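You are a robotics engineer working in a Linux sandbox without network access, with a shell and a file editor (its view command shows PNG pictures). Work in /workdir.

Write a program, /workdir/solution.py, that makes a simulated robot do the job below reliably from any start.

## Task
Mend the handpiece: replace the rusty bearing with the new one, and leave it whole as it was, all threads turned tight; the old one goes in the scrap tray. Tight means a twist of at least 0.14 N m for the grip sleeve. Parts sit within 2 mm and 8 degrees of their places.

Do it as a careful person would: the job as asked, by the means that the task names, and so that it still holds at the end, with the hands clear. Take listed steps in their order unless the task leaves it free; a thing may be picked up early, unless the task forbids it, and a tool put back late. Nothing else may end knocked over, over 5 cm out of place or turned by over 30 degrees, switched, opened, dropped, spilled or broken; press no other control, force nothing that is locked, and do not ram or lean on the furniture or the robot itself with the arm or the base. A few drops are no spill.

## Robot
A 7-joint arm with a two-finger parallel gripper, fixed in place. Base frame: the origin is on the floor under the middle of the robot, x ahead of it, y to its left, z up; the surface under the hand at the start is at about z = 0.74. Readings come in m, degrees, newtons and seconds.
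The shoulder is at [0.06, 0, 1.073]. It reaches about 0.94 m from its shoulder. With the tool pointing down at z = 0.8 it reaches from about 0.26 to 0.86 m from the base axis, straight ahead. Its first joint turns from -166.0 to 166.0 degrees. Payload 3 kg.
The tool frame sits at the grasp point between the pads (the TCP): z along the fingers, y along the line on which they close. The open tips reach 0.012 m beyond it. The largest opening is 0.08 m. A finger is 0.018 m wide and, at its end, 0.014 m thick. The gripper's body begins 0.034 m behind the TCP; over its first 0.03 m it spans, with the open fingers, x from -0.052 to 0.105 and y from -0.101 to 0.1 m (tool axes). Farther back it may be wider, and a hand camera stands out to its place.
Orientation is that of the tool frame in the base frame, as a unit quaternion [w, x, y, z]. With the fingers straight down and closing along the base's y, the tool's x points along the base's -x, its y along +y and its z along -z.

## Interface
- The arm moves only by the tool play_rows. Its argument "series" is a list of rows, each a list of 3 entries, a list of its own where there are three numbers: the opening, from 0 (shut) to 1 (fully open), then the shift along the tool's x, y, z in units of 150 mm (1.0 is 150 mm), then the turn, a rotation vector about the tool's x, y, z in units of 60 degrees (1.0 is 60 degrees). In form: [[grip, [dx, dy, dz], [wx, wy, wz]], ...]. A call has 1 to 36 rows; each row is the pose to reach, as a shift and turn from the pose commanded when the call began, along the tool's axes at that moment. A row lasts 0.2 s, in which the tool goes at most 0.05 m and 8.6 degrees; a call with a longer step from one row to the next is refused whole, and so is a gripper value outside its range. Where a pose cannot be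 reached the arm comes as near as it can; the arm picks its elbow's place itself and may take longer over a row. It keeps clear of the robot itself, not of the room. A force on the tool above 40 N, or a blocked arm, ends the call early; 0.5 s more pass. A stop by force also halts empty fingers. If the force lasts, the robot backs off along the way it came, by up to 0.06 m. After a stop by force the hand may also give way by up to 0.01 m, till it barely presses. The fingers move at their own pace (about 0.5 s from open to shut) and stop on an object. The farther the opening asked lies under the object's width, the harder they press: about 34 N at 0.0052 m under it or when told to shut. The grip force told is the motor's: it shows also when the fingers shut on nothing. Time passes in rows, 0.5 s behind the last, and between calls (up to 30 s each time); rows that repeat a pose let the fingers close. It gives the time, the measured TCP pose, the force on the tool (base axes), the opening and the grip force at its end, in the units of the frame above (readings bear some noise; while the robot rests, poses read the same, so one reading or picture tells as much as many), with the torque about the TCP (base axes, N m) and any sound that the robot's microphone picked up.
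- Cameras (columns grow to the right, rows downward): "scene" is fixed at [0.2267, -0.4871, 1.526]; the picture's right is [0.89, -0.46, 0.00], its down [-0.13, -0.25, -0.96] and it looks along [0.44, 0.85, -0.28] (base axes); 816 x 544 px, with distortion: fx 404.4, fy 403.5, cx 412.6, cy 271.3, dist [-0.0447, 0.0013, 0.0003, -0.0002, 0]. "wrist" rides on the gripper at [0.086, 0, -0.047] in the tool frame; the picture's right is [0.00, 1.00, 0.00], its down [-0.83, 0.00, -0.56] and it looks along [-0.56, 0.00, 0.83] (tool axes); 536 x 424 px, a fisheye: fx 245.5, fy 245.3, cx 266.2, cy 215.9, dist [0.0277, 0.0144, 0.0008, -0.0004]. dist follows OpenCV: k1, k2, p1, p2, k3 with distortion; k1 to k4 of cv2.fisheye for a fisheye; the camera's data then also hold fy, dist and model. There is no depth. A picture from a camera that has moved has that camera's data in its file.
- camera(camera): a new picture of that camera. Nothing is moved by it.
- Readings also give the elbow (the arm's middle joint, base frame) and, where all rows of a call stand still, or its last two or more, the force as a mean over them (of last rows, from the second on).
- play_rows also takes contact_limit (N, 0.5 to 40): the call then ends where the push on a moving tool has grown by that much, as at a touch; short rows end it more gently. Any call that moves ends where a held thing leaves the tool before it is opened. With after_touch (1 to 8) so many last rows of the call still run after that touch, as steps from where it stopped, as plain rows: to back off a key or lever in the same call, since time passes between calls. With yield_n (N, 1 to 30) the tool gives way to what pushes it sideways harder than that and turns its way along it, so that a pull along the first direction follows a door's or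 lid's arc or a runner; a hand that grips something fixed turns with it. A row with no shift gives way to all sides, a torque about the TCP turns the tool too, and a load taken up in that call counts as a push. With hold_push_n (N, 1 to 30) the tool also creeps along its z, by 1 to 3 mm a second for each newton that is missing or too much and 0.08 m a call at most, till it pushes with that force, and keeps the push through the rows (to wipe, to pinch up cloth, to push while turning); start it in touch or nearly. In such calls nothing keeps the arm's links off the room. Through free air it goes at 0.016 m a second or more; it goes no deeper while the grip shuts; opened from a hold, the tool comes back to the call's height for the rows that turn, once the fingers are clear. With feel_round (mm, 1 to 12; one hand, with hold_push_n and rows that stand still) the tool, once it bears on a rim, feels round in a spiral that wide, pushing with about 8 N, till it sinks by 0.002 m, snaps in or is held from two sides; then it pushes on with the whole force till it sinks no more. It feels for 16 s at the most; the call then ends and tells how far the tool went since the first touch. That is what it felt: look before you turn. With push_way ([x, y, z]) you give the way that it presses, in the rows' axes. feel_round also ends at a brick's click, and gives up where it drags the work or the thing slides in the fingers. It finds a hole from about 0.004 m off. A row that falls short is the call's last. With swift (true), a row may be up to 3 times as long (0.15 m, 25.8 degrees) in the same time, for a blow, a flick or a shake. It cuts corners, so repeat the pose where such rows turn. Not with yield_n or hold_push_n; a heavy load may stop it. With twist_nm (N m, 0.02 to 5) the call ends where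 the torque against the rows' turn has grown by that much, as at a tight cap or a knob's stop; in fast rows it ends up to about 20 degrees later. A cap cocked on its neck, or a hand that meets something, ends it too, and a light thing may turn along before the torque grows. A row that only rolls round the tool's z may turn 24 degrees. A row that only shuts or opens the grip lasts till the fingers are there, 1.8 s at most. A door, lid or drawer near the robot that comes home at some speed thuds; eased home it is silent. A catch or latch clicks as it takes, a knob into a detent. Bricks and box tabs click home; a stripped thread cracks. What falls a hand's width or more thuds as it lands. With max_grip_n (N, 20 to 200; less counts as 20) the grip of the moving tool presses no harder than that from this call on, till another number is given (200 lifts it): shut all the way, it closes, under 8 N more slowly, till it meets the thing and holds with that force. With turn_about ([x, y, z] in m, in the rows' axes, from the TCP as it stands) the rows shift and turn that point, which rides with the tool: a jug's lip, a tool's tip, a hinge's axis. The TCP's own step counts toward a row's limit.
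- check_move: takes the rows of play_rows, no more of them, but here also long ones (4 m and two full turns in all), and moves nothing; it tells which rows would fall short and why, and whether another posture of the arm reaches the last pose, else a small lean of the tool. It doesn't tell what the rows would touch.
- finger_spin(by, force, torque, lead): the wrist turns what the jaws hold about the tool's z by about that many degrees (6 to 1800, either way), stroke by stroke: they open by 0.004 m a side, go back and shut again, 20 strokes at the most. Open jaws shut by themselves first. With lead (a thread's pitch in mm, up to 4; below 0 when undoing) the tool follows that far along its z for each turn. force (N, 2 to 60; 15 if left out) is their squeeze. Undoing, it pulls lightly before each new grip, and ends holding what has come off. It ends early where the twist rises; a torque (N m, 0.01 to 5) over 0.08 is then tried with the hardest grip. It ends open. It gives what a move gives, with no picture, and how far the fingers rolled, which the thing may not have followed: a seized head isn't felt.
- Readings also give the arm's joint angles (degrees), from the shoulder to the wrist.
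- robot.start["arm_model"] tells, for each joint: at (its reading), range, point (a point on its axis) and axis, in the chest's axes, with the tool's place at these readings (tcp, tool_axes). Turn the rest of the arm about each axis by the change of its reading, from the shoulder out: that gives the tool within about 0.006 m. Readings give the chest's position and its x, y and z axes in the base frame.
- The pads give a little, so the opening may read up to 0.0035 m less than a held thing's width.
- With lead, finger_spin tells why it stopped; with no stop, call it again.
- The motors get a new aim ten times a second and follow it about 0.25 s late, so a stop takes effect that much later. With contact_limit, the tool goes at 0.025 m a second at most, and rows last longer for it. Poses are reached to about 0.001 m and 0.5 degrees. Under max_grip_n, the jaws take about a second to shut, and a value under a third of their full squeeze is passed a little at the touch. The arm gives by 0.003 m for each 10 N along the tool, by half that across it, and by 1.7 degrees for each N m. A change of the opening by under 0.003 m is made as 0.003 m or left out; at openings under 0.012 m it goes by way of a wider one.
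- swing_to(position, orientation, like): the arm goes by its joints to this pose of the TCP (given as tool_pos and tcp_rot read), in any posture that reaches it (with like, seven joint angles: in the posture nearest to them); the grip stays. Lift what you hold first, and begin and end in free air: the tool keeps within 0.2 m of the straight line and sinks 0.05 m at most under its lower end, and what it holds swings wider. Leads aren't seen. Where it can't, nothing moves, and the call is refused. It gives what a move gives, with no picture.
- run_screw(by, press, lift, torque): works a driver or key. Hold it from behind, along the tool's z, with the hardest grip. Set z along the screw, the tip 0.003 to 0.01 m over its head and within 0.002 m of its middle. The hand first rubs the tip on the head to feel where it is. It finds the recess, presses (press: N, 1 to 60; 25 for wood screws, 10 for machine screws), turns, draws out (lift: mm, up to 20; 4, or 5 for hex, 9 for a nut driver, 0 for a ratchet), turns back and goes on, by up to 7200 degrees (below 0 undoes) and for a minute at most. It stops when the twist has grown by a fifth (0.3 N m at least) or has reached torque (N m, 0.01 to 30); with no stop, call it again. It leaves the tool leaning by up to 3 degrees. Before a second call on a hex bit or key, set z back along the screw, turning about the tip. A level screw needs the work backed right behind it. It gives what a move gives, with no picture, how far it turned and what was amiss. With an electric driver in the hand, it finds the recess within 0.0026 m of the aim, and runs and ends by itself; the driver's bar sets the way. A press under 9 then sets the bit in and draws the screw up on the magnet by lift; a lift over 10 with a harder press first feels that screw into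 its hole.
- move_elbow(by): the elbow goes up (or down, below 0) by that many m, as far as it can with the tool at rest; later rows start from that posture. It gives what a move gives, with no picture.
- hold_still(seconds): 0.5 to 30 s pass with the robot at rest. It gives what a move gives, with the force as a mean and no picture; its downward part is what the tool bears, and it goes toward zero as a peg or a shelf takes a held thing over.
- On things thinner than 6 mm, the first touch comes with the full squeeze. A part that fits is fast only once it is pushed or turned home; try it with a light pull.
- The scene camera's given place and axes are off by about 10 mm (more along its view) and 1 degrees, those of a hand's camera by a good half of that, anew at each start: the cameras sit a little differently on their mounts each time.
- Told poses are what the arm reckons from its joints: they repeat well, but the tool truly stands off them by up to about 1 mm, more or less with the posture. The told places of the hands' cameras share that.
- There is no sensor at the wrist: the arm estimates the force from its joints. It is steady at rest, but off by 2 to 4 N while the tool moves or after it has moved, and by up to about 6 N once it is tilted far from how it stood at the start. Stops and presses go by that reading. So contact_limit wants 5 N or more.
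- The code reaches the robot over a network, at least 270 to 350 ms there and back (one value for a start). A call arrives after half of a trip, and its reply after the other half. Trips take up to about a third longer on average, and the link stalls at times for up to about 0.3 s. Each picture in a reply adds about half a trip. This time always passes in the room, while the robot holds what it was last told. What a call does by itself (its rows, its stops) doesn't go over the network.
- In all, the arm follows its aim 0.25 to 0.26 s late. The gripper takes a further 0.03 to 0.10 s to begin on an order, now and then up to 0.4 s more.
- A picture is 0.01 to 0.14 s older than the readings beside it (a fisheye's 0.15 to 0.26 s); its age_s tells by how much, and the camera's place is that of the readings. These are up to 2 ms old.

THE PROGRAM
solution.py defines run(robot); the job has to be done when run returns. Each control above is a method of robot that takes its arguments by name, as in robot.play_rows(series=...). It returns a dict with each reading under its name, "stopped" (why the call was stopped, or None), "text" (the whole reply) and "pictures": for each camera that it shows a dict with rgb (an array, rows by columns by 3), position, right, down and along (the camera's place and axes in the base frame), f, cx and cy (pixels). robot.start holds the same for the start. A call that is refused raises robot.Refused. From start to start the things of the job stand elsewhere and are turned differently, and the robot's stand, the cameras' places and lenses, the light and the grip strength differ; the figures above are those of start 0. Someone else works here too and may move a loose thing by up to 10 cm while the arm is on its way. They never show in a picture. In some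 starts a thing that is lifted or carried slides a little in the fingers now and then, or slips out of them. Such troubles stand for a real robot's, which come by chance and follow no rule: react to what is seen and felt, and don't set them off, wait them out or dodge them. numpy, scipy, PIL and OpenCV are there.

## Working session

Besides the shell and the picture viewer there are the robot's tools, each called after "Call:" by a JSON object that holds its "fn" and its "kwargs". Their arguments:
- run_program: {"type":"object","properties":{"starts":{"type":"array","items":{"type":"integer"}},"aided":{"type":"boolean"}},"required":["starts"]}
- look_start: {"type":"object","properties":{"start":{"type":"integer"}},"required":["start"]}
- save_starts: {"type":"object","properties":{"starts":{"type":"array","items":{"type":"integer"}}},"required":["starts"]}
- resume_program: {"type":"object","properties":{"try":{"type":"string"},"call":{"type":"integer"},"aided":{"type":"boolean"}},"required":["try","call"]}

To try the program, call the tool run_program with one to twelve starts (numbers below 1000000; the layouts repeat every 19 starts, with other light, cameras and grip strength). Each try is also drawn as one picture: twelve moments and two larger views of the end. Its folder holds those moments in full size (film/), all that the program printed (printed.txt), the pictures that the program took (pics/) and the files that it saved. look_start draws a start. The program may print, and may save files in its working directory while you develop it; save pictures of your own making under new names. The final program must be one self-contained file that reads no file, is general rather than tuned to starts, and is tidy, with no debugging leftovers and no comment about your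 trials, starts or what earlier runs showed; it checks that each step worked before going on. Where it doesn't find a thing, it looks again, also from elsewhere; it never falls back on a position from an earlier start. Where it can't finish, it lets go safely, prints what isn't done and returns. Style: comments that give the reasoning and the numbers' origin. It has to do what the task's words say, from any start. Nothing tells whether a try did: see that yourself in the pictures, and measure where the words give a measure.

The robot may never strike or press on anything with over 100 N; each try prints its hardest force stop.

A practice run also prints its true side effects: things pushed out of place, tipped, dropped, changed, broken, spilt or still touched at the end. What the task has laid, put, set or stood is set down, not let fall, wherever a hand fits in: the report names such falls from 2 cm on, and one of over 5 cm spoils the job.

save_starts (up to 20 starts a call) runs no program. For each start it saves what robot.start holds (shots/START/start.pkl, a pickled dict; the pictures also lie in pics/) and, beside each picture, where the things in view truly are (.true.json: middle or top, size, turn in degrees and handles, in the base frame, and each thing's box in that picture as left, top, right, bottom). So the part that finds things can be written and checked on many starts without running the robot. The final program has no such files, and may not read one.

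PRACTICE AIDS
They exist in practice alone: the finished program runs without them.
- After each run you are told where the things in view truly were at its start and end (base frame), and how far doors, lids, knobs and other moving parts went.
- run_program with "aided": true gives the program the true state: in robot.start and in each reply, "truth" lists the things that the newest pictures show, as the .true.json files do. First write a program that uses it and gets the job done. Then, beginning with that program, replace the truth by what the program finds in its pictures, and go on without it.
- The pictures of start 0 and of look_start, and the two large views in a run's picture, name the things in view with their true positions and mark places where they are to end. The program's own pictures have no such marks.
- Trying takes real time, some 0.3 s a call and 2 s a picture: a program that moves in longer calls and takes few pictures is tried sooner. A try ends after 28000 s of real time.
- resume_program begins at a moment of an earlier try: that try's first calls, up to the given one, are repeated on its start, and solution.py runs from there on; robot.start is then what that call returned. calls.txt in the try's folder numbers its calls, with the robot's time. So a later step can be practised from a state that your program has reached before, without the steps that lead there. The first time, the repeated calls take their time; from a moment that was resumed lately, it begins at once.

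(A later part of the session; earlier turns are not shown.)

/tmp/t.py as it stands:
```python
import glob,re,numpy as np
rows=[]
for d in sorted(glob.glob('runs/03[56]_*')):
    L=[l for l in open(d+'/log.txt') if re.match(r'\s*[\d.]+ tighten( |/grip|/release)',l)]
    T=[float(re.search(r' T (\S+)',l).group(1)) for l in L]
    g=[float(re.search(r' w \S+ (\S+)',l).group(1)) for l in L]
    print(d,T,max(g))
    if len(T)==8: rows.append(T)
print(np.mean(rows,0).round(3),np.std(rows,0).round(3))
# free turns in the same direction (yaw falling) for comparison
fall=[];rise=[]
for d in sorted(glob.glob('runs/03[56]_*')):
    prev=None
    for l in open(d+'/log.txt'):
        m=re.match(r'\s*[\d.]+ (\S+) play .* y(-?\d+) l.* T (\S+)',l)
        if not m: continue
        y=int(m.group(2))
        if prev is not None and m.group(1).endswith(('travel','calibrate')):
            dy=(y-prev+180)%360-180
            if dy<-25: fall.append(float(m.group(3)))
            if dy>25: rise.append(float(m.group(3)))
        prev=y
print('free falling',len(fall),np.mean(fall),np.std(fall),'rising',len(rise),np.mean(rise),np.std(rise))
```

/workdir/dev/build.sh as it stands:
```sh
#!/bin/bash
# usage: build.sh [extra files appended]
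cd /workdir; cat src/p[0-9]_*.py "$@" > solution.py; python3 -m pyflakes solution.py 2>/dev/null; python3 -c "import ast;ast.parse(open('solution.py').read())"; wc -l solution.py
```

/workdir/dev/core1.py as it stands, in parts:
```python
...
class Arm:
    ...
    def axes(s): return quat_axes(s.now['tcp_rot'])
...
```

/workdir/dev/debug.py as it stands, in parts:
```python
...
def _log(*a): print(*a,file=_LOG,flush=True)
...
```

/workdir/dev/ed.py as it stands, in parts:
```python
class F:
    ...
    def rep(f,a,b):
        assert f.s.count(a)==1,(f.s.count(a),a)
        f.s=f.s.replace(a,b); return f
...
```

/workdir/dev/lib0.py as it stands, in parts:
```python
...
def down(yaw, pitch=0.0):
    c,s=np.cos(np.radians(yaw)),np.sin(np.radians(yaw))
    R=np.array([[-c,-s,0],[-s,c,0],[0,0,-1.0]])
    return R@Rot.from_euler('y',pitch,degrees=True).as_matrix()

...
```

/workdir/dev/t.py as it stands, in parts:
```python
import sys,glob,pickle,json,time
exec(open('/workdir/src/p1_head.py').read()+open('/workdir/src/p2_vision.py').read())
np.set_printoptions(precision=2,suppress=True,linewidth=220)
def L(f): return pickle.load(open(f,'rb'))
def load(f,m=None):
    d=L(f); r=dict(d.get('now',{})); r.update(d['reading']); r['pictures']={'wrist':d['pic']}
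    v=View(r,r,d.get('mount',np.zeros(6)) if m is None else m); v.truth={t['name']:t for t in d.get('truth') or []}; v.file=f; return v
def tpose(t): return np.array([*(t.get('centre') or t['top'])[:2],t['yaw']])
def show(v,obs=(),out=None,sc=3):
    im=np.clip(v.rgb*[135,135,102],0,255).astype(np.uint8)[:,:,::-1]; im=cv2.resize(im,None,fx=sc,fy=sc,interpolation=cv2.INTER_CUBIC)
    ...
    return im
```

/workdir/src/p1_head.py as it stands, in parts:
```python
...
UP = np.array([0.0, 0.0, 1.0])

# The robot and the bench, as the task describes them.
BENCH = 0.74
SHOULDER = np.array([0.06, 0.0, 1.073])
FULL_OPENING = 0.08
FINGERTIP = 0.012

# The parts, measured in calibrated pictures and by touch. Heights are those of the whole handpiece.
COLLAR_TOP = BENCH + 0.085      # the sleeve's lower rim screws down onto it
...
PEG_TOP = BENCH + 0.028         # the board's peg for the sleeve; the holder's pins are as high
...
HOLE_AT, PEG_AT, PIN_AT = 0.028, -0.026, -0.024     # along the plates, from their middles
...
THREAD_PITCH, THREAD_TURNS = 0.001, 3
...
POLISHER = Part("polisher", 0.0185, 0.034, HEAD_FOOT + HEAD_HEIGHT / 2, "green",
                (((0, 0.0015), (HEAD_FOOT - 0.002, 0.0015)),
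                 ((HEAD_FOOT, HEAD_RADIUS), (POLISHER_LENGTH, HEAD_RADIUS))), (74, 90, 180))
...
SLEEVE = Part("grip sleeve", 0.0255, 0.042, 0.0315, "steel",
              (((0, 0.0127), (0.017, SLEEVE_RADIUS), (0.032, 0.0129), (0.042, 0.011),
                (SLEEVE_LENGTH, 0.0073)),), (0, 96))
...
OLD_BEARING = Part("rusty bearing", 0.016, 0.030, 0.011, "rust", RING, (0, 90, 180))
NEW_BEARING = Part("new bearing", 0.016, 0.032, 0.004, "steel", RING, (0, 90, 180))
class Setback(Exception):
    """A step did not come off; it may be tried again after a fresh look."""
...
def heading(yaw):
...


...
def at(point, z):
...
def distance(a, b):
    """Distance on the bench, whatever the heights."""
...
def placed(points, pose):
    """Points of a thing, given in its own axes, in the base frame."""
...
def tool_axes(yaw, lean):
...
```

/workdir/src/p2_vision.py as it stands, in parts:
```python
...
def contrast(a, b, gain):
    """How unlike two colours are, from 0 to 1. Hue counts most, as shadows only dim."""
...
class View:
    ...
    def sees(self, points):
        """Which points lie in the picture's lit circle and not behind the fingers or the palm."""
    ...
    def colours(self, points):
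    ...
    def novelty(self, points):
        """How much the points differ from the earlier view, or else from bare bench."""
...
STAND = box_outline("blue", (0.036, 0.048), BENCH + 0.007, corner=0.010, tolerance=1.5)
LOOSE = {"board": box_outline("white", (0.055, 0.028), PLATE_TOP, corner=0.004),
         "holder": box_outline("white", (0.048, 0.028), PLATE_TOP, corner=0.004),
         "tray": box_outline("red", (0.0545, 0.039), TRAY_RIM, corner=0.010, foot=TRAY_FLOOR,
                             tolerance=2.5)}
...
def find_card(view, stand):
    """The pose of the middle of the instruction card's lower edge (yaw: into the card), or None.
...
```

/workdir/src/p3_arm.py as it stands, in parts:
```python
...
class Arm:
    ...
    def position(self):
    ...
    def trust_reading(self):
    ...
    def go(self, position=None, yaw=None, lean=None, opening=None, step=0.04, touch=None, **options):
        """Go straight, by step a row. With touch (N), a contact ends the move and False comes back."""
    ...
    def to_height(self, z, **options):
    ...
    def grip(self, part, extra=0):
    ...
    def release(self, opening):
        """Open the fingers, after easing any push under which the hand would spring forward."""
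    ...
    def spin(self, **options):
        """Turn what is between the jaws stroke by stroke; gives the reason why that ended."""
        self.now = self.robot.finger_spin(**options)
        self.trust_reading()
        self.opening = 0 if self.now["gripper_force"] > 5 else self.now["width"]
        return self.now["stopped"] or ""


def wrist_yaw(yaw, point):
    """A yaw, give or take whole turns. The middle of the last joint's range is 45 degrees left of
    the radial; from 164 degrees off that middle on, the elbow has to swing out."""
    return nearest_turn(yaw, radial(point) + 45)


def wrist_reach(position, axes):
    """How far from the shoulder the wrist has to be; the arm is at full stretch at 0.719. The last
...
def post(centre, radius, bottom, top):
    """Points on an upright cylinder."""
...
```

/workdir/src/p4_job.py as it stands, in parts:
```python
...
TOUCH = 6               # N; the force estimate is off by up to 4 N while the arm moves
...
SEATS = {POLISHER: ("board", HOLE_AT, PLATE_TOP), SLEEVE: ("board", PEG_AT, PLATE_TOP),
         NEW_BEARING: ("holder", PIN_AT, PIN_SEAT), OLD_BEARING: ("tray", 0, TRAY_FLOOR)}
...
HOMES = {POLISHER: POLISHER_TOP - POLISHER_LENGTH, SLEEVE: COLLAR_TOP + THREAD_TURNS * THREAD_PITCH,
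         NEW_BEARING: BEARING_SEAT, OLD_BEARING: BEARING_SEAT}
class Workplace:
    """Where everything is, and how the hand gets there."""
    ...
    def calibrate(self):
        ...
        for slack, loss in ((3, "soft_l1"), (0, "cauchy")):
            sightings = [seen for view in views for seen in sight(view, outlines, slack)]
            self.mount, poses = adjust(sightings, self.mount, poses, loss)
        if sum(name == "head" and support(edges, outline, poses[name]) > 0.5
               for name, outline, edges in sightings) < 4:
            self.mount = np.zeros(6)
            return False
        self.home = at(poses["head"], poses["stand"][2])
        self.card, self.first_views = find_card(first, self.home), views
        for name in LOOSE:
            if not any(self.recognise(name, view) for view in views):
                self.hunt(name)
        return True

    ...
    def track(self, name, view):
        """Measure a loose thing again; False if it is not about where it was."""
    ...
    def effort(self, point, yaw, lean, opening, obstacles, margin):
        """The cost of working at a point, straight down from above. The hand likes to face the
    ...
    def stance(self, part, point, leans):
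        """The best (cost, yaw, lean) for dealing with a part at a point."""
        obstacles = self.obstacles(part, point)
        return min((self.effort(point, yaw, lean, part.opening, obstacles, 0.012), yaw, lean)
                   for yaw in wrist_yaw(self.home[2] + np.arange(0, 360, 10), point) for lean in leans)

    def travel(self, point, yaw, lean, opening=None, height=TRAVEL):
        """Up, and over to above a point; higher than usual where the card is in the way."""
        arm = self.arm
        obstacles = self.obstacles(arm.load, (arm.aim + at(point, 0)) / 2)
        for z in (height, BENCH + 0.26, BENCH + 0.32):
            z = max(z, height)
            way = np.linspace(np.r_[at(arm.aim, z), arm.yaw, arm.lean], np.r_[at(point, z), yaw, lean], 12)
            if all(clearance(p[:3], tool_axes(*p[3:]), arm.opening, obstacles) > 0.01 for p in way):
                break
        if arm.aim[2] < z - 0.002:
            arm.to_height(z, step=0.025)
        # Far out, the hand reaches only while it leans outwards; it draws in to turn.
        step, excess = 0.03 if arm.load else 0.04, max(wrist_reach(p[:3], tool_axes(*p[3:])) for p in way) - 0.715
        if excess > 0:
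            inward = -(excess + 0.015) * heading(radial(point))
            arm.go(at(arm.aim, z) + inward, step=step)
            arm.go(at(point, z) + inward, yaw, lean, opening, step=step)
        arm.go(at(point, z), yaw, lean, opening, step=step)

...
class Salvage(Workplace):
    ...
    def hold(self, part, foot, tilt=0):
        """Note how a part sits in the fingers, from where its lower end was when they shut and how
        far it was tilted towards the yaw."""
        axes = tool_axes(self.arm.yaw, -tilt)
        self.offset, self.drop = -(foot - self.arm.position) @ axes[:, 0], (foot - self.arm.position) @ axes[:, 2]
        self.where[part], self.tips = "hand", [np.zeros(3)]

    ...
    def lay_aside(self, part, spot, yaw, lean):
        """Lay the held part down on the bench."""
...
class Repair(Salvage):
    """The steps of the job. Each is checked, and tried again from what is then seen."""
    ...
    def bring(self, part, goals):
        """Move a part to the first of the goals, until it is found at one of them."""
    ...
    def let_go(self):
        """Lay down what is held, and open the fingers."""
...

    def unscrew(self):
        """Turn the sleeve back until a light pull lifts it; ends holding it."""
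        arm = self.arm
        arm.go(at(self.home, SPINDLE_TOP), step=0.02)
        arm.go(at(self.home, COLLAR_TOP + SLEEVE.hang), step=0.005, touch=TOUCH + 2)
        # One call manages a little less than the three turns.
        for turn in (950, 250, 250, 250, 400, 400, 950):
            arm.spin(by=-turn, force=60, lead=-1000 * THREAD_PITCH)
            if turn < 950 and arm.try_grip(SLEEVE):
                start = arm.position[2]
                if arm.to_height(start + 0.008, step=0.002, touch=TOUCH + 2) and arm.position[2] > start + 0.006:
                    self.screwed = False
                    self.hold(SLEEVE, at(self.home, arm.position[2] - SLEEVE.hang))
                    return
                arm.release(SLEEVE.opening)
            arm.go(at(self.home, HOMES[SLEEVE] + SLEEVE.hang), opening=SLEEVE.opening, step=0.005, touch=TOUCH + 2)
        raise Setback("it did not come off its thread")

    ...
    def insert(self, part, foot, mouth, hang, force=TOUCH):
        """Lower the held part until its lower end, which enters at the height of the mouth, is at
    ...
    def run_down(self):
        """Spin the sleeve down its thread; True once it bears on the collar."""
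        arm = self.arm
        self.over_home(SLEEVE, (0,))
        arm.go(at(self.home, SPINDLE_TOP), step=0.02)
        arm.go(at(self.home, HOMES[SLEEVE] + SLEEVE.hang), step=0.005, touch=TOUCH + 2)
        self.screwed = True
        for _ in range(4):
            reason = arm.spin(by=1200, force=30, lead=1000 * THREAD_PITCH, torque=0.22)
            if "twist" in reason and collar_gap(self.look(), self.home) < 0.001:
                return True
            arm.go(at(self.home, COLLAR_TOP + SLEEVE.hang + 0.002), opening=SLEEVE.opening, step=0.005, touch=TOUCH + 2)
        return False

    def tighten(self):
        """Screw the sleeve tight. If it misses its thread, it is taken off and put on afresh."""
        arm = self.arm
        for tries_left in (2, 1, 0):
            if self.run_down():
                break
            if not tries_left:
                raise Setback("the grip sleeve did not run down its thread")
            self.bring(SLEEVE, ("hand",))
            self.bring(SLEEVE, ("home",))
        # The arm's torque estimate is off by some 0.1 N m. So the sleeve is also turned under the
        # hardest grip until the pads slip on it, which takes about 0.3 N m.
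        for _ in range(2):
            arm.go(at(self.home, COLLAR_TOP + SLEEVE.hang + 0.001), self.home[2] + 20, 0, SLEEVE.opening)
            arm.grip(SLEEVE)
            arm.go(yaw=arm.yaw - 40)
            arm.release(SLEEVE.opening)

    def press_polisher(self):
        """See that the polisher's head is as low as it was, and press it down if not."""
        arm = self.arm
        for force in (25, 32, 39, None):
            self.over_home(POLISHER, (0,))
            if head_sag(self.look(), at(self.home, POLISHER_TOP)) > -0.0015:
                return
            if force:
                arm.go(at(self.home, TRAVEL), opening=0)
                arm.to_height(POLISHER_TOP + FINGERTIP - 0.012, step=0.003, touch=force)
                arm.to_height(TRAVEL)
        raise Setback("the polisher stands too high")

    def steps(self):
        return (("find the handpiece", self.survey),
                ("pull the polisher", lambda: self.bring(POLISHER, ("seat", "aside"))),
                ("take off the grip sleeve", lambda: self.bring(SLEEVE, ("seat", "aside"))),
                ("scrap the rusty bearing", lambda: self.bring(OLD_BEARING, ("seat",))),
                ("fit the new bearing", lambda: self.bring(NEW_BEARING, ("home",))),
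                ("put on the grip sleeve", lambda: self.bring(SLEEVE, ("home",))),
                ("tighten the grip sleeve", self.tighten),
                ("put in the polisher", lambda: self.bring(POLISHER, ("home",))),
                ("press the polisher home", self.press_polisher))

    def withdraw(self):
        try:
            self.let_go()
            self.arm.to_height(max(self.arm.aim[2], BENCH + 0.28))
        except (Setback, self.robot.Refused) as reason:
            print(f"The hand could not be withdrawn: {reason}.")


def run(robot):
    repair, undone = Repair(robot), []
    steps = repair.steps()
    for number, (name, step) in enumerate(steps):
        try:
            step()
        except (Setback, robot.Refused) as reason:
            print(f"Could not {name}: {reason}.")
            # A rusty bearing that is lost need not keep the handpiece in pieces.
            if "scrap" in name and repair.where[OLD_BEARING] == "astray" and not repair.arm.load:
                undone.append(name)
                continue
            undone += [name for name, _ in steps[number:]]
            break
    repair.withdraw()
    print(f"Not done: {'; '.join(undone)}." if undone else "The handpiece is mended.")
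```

```bash
cd /workdir; cat > /tmp/e.py <<'EOF'
import sys; sys.path.insert(0,'dev')
from ed import F
with F('p1_head.py') as f:
    f.rep("FINGERTIP = 0.012\n","FINGERTIP = 0.012\nTIGHT = 0.14    # N m\n")
    f.rep("# The robot and the bench, as the task describes them.","# The robot, the bench and the job, as the task describes them.")
with F('p3_arm.py') as f:
    f.rep('''        return self.now["stopped"] or ""
''','''        return self.now["stopped"] or ""

    def twist(self, by, torque):
        """Turn the held part clockwise, slowly so that the stop is prompt. True if that much
        torque has ended the turn."""
        rows = [[0, [0, 0, 0], [0, 0, turn / 60]] for turn in range(2, by + 1, 2)]
        self.now = self.robot.play_rows(series=rows, twist_nm=torque)
        self.trust_reading()
        return "torque" in (self.now["stopped"] or "")
''')
with F('p4_job.py') as f:
    f.rep('''        """The best (cost, yaw, lean) for dealing with a part at a point."""
        obstacles = self.obstacles(part, point)
        return min((self.effort(point, yaw, lean, part.opening, obstacles, 0.012), yaw, lean)
''','''        """The best (cost, yaw, lean) for dealing with a part at a point. Ties go to the lower yaw,
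        so that a part is taken up as it was set down."""
        obstacles = self.obstacles(part, point)
        return min((round(self.effort(point, yaw, lean, part.opening, obstacles, 0.012), 3), yaw, lean)
''')
    a=f.s.index("        # The arm's torque estimate is off by some 0.1 N m. So the sleeve"); b=f.s.index("    def press_polisher")
    f.s=f.s[:a]+'''        # The arm's torque estimate is off by some 0.1 N m, so a margin is added. The pads hold up
        # to 0.4 N m or more, but that depends on the strength of the grip.
        for margin in (0.2, 0.1, 0.1):
            arm.go(at(self.home, COLLAR_TOP + SLEEVE.hang + 0.001), self.home[2] + 20, 0, SLEEVE.opening)
            arm.grip(SLEEVE)
            tight = arm.twist(40, TIGHT + margin)
            arm.release(SLEEVE.opening)
            if tight:
                return
        raise Setback("the twist did not rise")

'''+f.s[b:]
    f.rep('lead=1000 * THREAD_PITCH, torque=0.22)','lead=1000 * THREAD_PITCH, torque=TIGHT + 0.08)')
    a=f.s.index("    def steps(self):")
    f.s=f.s[:a]+'''    def steps(self):
        return (("find the handpiece", self.survey),
                ("pull the polisher", lambda: self.bring(POLISHER, ("seat", "aside"))),
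                ("take off the grip sleeve", lambda: self.bring(SLEEVE, ("seat", "aside"))),
                ("scrap the rusty bearing", lambda: self.bring(OLD_BEARING, ("seat",))),
                ("fit the new bearing", lambda: self.bring(NEW_BEARING, ("home",))),
                ("put on the grip sleeve", lambda: self.bring(SLEEVE, ("home",))),
                ("tighten the grip sleeve", self.tighten),
                ("put in the polisher", lambda: self.bring(POLISHER, ("home",))),
                ("press the polisher home", self.press_polisher))

    def can_skip(self, step):
        """A lost rusty bearing or a slack sleeve need not keep the handpiece in pieces."""
        return not self.arm.load and (step.startswith("scrap") and self.where[OLD_BEARING] == "astray"
                                      or step.startswith("tighten") and self.where[SLEEVE] == "home")

    def withdraw(self):
        try:
            self.let_go()
            self.arm.to_height(max(self.arm.aim[2], BENCH + 0.28))
        except (Setback, self.robot.Refused) as reason:
            print(f"The hand could not be withdrawn: {reason}.")


def run(robot):
    repair, undone = Repair(robot), []
    steps = repair.steps()
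    for number, (name, step) in enumerate(steps):
        try:
            step()
        except Exception as reason:     # whatever it is, the hand still has to let go and withdraw
            print(f"Could not {name}: {reason}.")
            if not repair.can_skip(name):
                undone += [name for name, _ in steps[number:]]
                break
            undone.append(name)
    repair.withdraw()
    print(f"Not done: {'; '.join(undone)}." if undone else "The handpiece is mended.")
'''
EOF
cat dev/ed.py; python3 /tmp/e.py; dev/build.sh; awk 'length>110{print FILENAME": "FNR": "length}' solution.py
```

```text
class F:
    def __init__(f,name): f.p='/workdir/src/'+name; f.s=open(f.p).read()
    def rep(f,a,b):
        assert f.s.count(a)==1,(f.s.count(a),a)
        f.s=f.s.replace(a,b); return f
    def between(f,a,b,new):
        assert f.s.count(a)==1,(f.s.count(a),a)
        i=f.s.index(a); j=f.s.index(b,i) if b else len(f.s); f.s=f.s[:i]+new+f.s[j:]; return f
    def __enter__(f): return f
    def __exit__(f,t,*a):
        if t is None: open(f.p,'w').write(f.s)
1499 solution.py
solution.py: 501: 111
solution.py: 519: 111
solution.py: 879: 111
solution.py: 911: 114
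solution.py: 949: 114
solution.py: 1024: 114
solution.py: 1113: 112
solution.py: 1220: 111
solution.py: 1282: 113
solution.py: 1287: 115
solution.py: 1425: 120
```

```bash
cd /workdir; for f in x1 x3 x4 x5 x6; do echo "=== $f"; head -c 1500 dev/$f.py; done; awk 'length>110{print FNR": "$0}' solution.py; awk 'length>100' solution.py | wc -l
```

```text
=== x1

def run(robot):
    arm=Arm(robot); p=arm.position.copy(); y0=radial(p)
    def sl():
        t=[t for t in robot.camera(camera="wrist").get("truth",[]) if t["name"]=="grip sleeve"]
        return t[0]["yaw"] if t else None
    def yw(): return bearing_of(quaternion_axes(arm.now["tcp_rot"])[:,1])
    print("begin",sl())
    for k in range(7):
        arm.go(p,y0+20,0,SLEEVE.opening); f0=arm.now["ft_torque"][2]
        arm.grip(SLEEVE); arm.go(yaw=arm.yaw-40); m=arm.now["ft_torque"][2]
        a=arm.twist(); ya=yw(); ja=arm.now["joint angles"][6]; arm.release(SLEEVE.opening); b=arm.twist(); yb=yw()
        print(k,"T",f0,m,a,b,"diff %.2f"%(a-b),"dyaw %.2f"%(yb-ya),"true",sl())
=== x3

# ---- dev: drop every part somewhere on its way, then photograph
def _plain_run(robot):
    rng=np.random.default_rng(int(abs(robot.start['pictures']['wrist']['f'])*1e3)%100000)
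    j=Repair(robot); j.survey(); arm=j.arm
    for part in (POLISHER,SLEEVE,OLD_BEARING,NEW_BEARING):
        j.take(part,'seat'); arm.to_height(TRAVEL)
        goal=at(j.home if part is NEW_BEARING else j.seat(part),TRAVEL)
        a=np.r_[arm.aim,arm.yaw,arm.lean]; b=np.r_[goal,arm.yaw,arm.lean]; n=int(distance(a,b)/0.03)+1
        rows=[arm.row(p) for p in np.linspace(a,b,n+1)[1:]]+[arm.row(b)]; k=rng.integers(1,n+1)
        for r in rows[k:]: r[0]=0.6
        arm.now=robot.play_rows(series=rows); arm.load=None; arm.trust_reading(); arm.opening=0.048; j.where[part]='astray'
    T={}
    for v in j.lookouts():
        for t in robot.truth or []: T[t['name']]=t
    for part in (POLISHER,SLEEVE,OLD_BEARING,NEW_BEARING):
        t=[t for n,t in T.items() if part.name in n]
        if not t: print(part.name,'unseen'); continue
        t=t[0]; c=np.array(t['centre']); print(part.name,np.round(turned(c-at(j.home,BENCH),-j.home[2]),3),t['tilt'])
        if c[2]<0.7 or distance(c,SHOULDER)>0.8: continue
        for turn in (0,60):
            try: j.travel(c,j.home[2]+turn,0,height=TRAVEL); j.look()
            except Setback as e: print(e)
=== x4

# ---- dev: drop every part somewhere on its way, then photograph
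def _plain_run(robot):
    rng=np.random.default_rng(int(abs(robot.start['pictures']['wrist']['f'])*1e3)%100000)
    j=Repair(robot); j.survey(); arm=j.arm
    for part in (POLISHER,SLEEVE,OLD_BEARING,NEW_BEARING):
        try: j.take(part,'seat'); arm.to_height(TRAVEL)
        except Setback as e: print(e); continue
        goal=at(j.home if part is NEW_BEARING else j.seat(part),TRAVEL)
        a=np.r_[arm.aim,arm.yaw,arm.lean]; b=np.r_[goal,arm.yaw,arm.lean]; n=int(distance(a,b)/0.03)+1
        rows=[arm.row(p) for p in np.linspace(a,b,n+1)[1:]]+[arm.row(b)]; k=rng.integers(1,n+1)
        for r in rows[k:]: r[0]=0.6
        arm.now=robot.play_rows(series=rows); arm.load=None; arm.trust_reading(); arm.opening=0.048; j.where[part]='astray'
    T={}
    for v in j.revisit():
        for t in robot.truth or []: T[t['name']]=t
    for part in (POLISHER,SLEEVE,OLD_BEARING,NEW_BEARING):
        for t in [t for n,t in T.items() if part.name in n]: print(part.name,np.round(turned(np.array(t['centre'])-at(j.home,BENCH),-j.home[2]),3),t['tilt'])
    for lean,yaw in ((55,90),(55,-90),(55,0)):
        j.travel(j.home,j.home[2]+yaw,0,height=BENCH+0.24)
        print(yaw,robot.check_move(series=[arm.row(np.r_[at(j.home,BENCH+0.18),arm.yaw,lean]),arm.row(np.r_[at(j.home,BENCH+0.115),arm.yaw,lean])])['text'][:230])
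=== x5

# ---- dev: let chosen carries fail at a random moment
_go=Arm.go; _S={}
def _dropping_go(self,position=None,yaw=None,lean=None,opening=None,step=0.04,touch=None,**o):
    if not _S:
        rng=_S['rng']=np.random.default_rng(int(abs(self.robot.start['pictures']['wrist']['f'])*1e3)%100000+SEED)
        _S['plan']=PLAN(rng); _S['n']={}; print('plan',_S['plan'])
    f=_sys._getframe(1)
    if self.load and position is not None and f.f_code.co_name=='travel' and distance(self.aim,position)>0.05 and f.f_back.f_code.co_name in('approach','over_home'):
        key=self.load.name[0]+('1' if f.f_back.f_code.co_name=='approach' else '2')
        if key in _S['plan']:
            _S['plan'].remove(key)
            a=np.r_[self.aim,self.yaw,self.lean]; b=np.r_[position,yaw,lean]; n=int(max(distance(a,b)/0.03,abs(a[3]-b[3])/8,abs(a[4]-b[4])/8))+1
            rows=[self.row(p) for p in np.linspace(a,b,n+1)[1:]][:20]; k=_S['rng'].integers(1,max(2,len(rows)-1)); rows=rows[:k+2]
            for r in rows[k:]: r[0]=0.6
            self.now=self.robot.play_rows(series=rows); self.opening=0.048; part,self.load=self.load,None; self.trust_reading()
            raise Setback('TEST DROP')
    return _go(self,position,yaw,lean,opening,step,touch,**o)
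Arm.go=_dropping_go
_trace(globals(),'fit_part',lambda r:(round(float(r[0]),2),r[1],'tilt',round(np.degrees(np.arccos(r[2][2]))),'az',round(bearing_of(r[2]))))
_trace(Salvage,'free_spot')
_seize=Salvage.seize
def _seize2(self,part,*a):
    _log('     === x6

def _plain_run(robot):
    j=Repair(robot); arm=j.arm
    for r in (0.5,0.7):
      p=at(SHOULDER,0.96)+r*heading(60)
      for sign,lims in ((-1,(-115,-125,-135,-145)),(1,(205,215,225,235))):
        arm.go(p,60+45,0)
        for l in lims:
            try: arm.go(p,60+l,0); print(r,l,'ok',np.round(arm.now['joint angles']),round(bearing_of(quaternion_axes(arm.now['tcp_rot'])[:,1])-150))
            except Setback as e: print(r,l,e); break
501:             rows += [(*piece[end], middle + angle) for angle in np.linspace(-70, 70, int(radii[end] / 0.0016))]
519:         edge = view.novelty(inner) * (contrast(inside, view.colours(outer), 1.5) + 1 - view.novelty(outer)) / 2
879:         if view.sees(placed(LOOSE[name].points, self.poses[name])).mean() > 0.7 and not self.track(name, view):
911:                                          ("holder", PIN_AT, 0.007, PEG_TOP), ("holder", -PIN_AT, 0.007, PEG_TOP)):
949:         step, excess = 0.03 if arm.load else 0.04, max(wrist_reach(p[:3], tool_axes(*p[3:])) for p in way) - 0.715
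1024:         self.offset, self.drop = -(foot - self.arm.position) @ axes[:, 0], (foot - self.arm.position) @ axes[:, 2]
1113:             shifts = (-0.013, 0.013) if part is POLISHER and across > 0.1 else (0, -0.004, 0.004, -0.008, 0.008)
1220:             self.lay_aside(part, spot, *self.stance(part, spot + 0.03 * UP, (np.clip(arm.lean, -30, 12),))[1:])
1282:                 if arm.to_height(start + 0.008, step=0.002, touch=TOUCH + 2) and arm.position[2] > start + 0.006:
1287:             arm.go(at(self.home, HOMES[SLEEVE] + SLEEVE.hang), opening=SLEEVE.opening, step=0.005, touch=TOUCH + 2)
1425:             arm.go(at(self.home, COLLAR_TOP + SLEEVE.hang + 0.002), opening=SLEEVE.opening, step=0.005, touch=TOUCH + 2)
52
```

```bash
cd /workdir; cat > /tmp/e.py <<'EOF'
import sys; sys.path.insert(0,'dev')
from ed import F
with F('p2_vision.py') as f:
    f.rep('''            rows += [(*piece[end], middle + angle) for angle in np.linspace(-70, 70, int(radii[end] / 0.0016))]
''','''            angles = middle + np.linspace(-70, 70, int(radii[end] / 0.0016))
            rows += [(*piece[end], angle) for angle in angles]
''')
    f.rep('''        edge = view.novelty(inner) * (contrast(inside, view.colours(outer), 1.5) + 1 - view.novelty(outer)) / 2
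''','''        step = contrast(inside, view.colours(outer), 1.5)
        edge = view.novelty(inner) * (step + 1 - view.novelty(outer)) / 2
''')
with F('p4_job.py') as f:
    f.rep('''        if view.sees(placed(LOOSE[name].points, self.poses[name])).mean() > 0.7 and not self.track(name, view):
''','''        in_view = view.sees(placed(LOOSE[name].points, self.poses[name])).mean()
        if in_view > 0.7 and not self.track(name, view):
''')
    f.rep('''                                         ("holder", PIN_AT, 0.007, PEG_TOP), ("holder", -PIN_AT, 0.007, PEG_TOP)):
''','''                                         ("holder", PIN_AT, 0.007, PEG_TOP),
                                         ("holder", -PIN_AT, 0.007, PEG_TOP)):
''')
    f.rep('''        # Far out, the hand reaches only while it leans outwards; it draws in to turn.
        step, excess = 0.03 if arm.load else 0.04, max(wrist_reach(p[:3], tool_axes(*p[3:])) for p in way) - 0.715
''','''        step = 0.03 if arm.load else 0.04
        # Far out, the hand reaches only while it leans outwards; it draws in to turn.
        excess = max(wrist_reach(p[:3], tool_axes(*p[3:])) for p in way) - 0.715
''')
    f.rep('''        axes = tool_axes(self.arm.yaw, -tilt)
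        self.offset, self.drop = -(foot - self.arm.position) @ axes[:, 0], (foot - self.arm.position) @ axes[:, 2]
''','''        x, _, z = (foot - self.arm.position) @ tool_axes(self.arm.yaw, -tilt)
        self.offset, self.drop = -x, z
''')
    f.rep('''            shifts = (-0.013, 0.013) if part is POLISHER and across > 0.1 else (0, -0.004, 0.004, -0.008, 0.008)
''','''            on_faces = part is POLISHER and across > 0.1
            shifts = (-0.013, 0.013) if on_faces else (0, -0.004, 0.004, -0.008, 0.008)
''')
    f.rep('''            self.lay_aside(part, spot, *self.stance(part, spot + 0.03 * UP, (np.clip(arm.lean, -30, 12),))[1:])
''','''            _, yaw, lean = self.stance(part, spot + 0.03 * UP, (np.clip(arm.lean, -30, 12),))
            self.lay_aside(part, spot, yaw, lean)
''')
    f.rep('''                if arm.to_height(start + 0.008, step=0.002, touch=TOUCH + 2) and arm.position[2] > start + 0.006:
''','''                free = arm.to_height(start + 0.008, step=0.002, touch=TOUCH + 2)
                if free and arm.position[2] > start + 0.006:
''')
    f.rep('''            arm.go(at(self.home, HOMES[SLEEVE] + SLEEVE.hang), opening=SLEEVE.opening, step=0.005, touch=TOUCH + 2)
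        raise Setback("it did not come off its thread")''','''            self.around_sleeve(HOMES[SLEEVE])
        raise Setback("it did not come off its thread")''')
    f.rep('''        arm.go(at(self.home, COLLAR_TOP + SLEEVE.hang), step=0.005, touch=TOUCH + 2)
''','''        self.around_sleeve(COLLAR_TOP)
''')
    f.rep('''        arm.go(at(self.home, HOMES[SLEEVE] + SLEEVE.hang), step=0.005, touch=TOUCH + 2)
''','''        self.around_sleeve(HOMES[SLEEVE])
''')
    f.rep('''            arm.go(at(self.home, COLLAR_TOP + SLEEVE.hang + 0.002), opening=SLEEVE.opening, step=0.005, touch=TOUCH + 2)
''','''            self.around_sleeve(COLLAR_TOP + 0.002)
''')
    f.rep('''    def unscrew(self):
''','''    def around_sleeve(self, foot):
        """Centre the open fingers on the fitted sleeve, whose lower end is at that height."""
        self.arm.go(at(self.home, foot + SLEEVE.hang), opening=SLEEVE.opening, step=0.005, touch=TOUCH + 2)

    def unscrew(self):
''')
    f.rep('''        self.card, self.first_views = find_card(first, self.home), views
''','''        cards = (find_card(view, self.home) for view in views)
        self.card, self.first_views = next((card for card in cards if card is not None), None), views
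''')
EOF
python3 /tmp/e.py
cat > dev/x8.py <<'EOF'

# ---- dev: make believe that loose things were moved (the belief is shifted instead of the thing)
_M={}
def _fake(job,name):
    rng=_M['rng']; real=_M.setdefault('real',{}).setdefault(name,job.poses[name].copy())
    for _ in range(300):
        d=rng.uniform(0.02,0.10)*heading(rng.uniform(0,360)); p=real+[d[0],d[1],rng.uniform(-30,30)]
        pts=placed(LOOSE[name].points,p)
        others=[placed(STAND.points,job.home),post(job.home,0.02,BENCH,BENCH+.01)]+[placed(LOOSE[n].points,job.poses[n]) for n in LOOSE if n!=name]
        o=np.vstack(others)
        if np.linalg.norm(pts[:,None,:2]-o[None,:,:2],axis=2).min()<0.012 or distance(p,job.home)<0.06: continue
        if any(distance(p,job.poses[n])<0.05 for n in LOOSE if n!=name): continue
        if job.card is not None and ((pts-at(job.card,0))@heading(job.card[2])).max()>-0.02: continue
        if distance(p,SHOULDER)>0.8: continue
        print('fake',name,np.round(p-real,3)); _log('   FAKE',name,np.round(p,4),np.round(real,4)); job.poses[name]=p; return True
_ap=Workplace.approach
def _ap2(self,part,leans):
    if not _M: _M['rng']=np.random.default_rng(int(abs(self.robot.start['pictures']['wrist']['f'])*1e3)%100000); _M['n']=0
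    rng=_M['rng']; name=SEATS[part][0]; _M['n']+=1
    if _M['n']<9:
        if rng.random()<0.7 and _fake(self,name): _M['lie']=name if rng.random()<0.4 else None
        if rng.random()<0.3: _fake(self,rng.choice([n for n in LOOSE if n!=name]))
    return _ap(self,part,leans)
Workplace.approach=_ap2
_t3=Workplace.track
def _track3(self,name,view):
    if _M.get('lie')==name and _sys._getframe(1).f_code.co_name=='approach':
        _M['lie']=None; print(' (late)'); return True
    return _t3(self,name,view)
Workplace.track=_track3
EOF
dev/build.sh dev/debug.py dev/x8.py; grep -l "track .* False" runs/*/log.txt | head -20
```

```text
1599 solution.py
runs/016_start2/log.txt
runs/016_start4/log.txt
runs/019_start21/log.txt
runs/031_start7/log.txt
runs/032_start4/log.txt
runs/032_start5/log.txt
runs/034_start10/log.txt
runs/036_start318/log.txt
```

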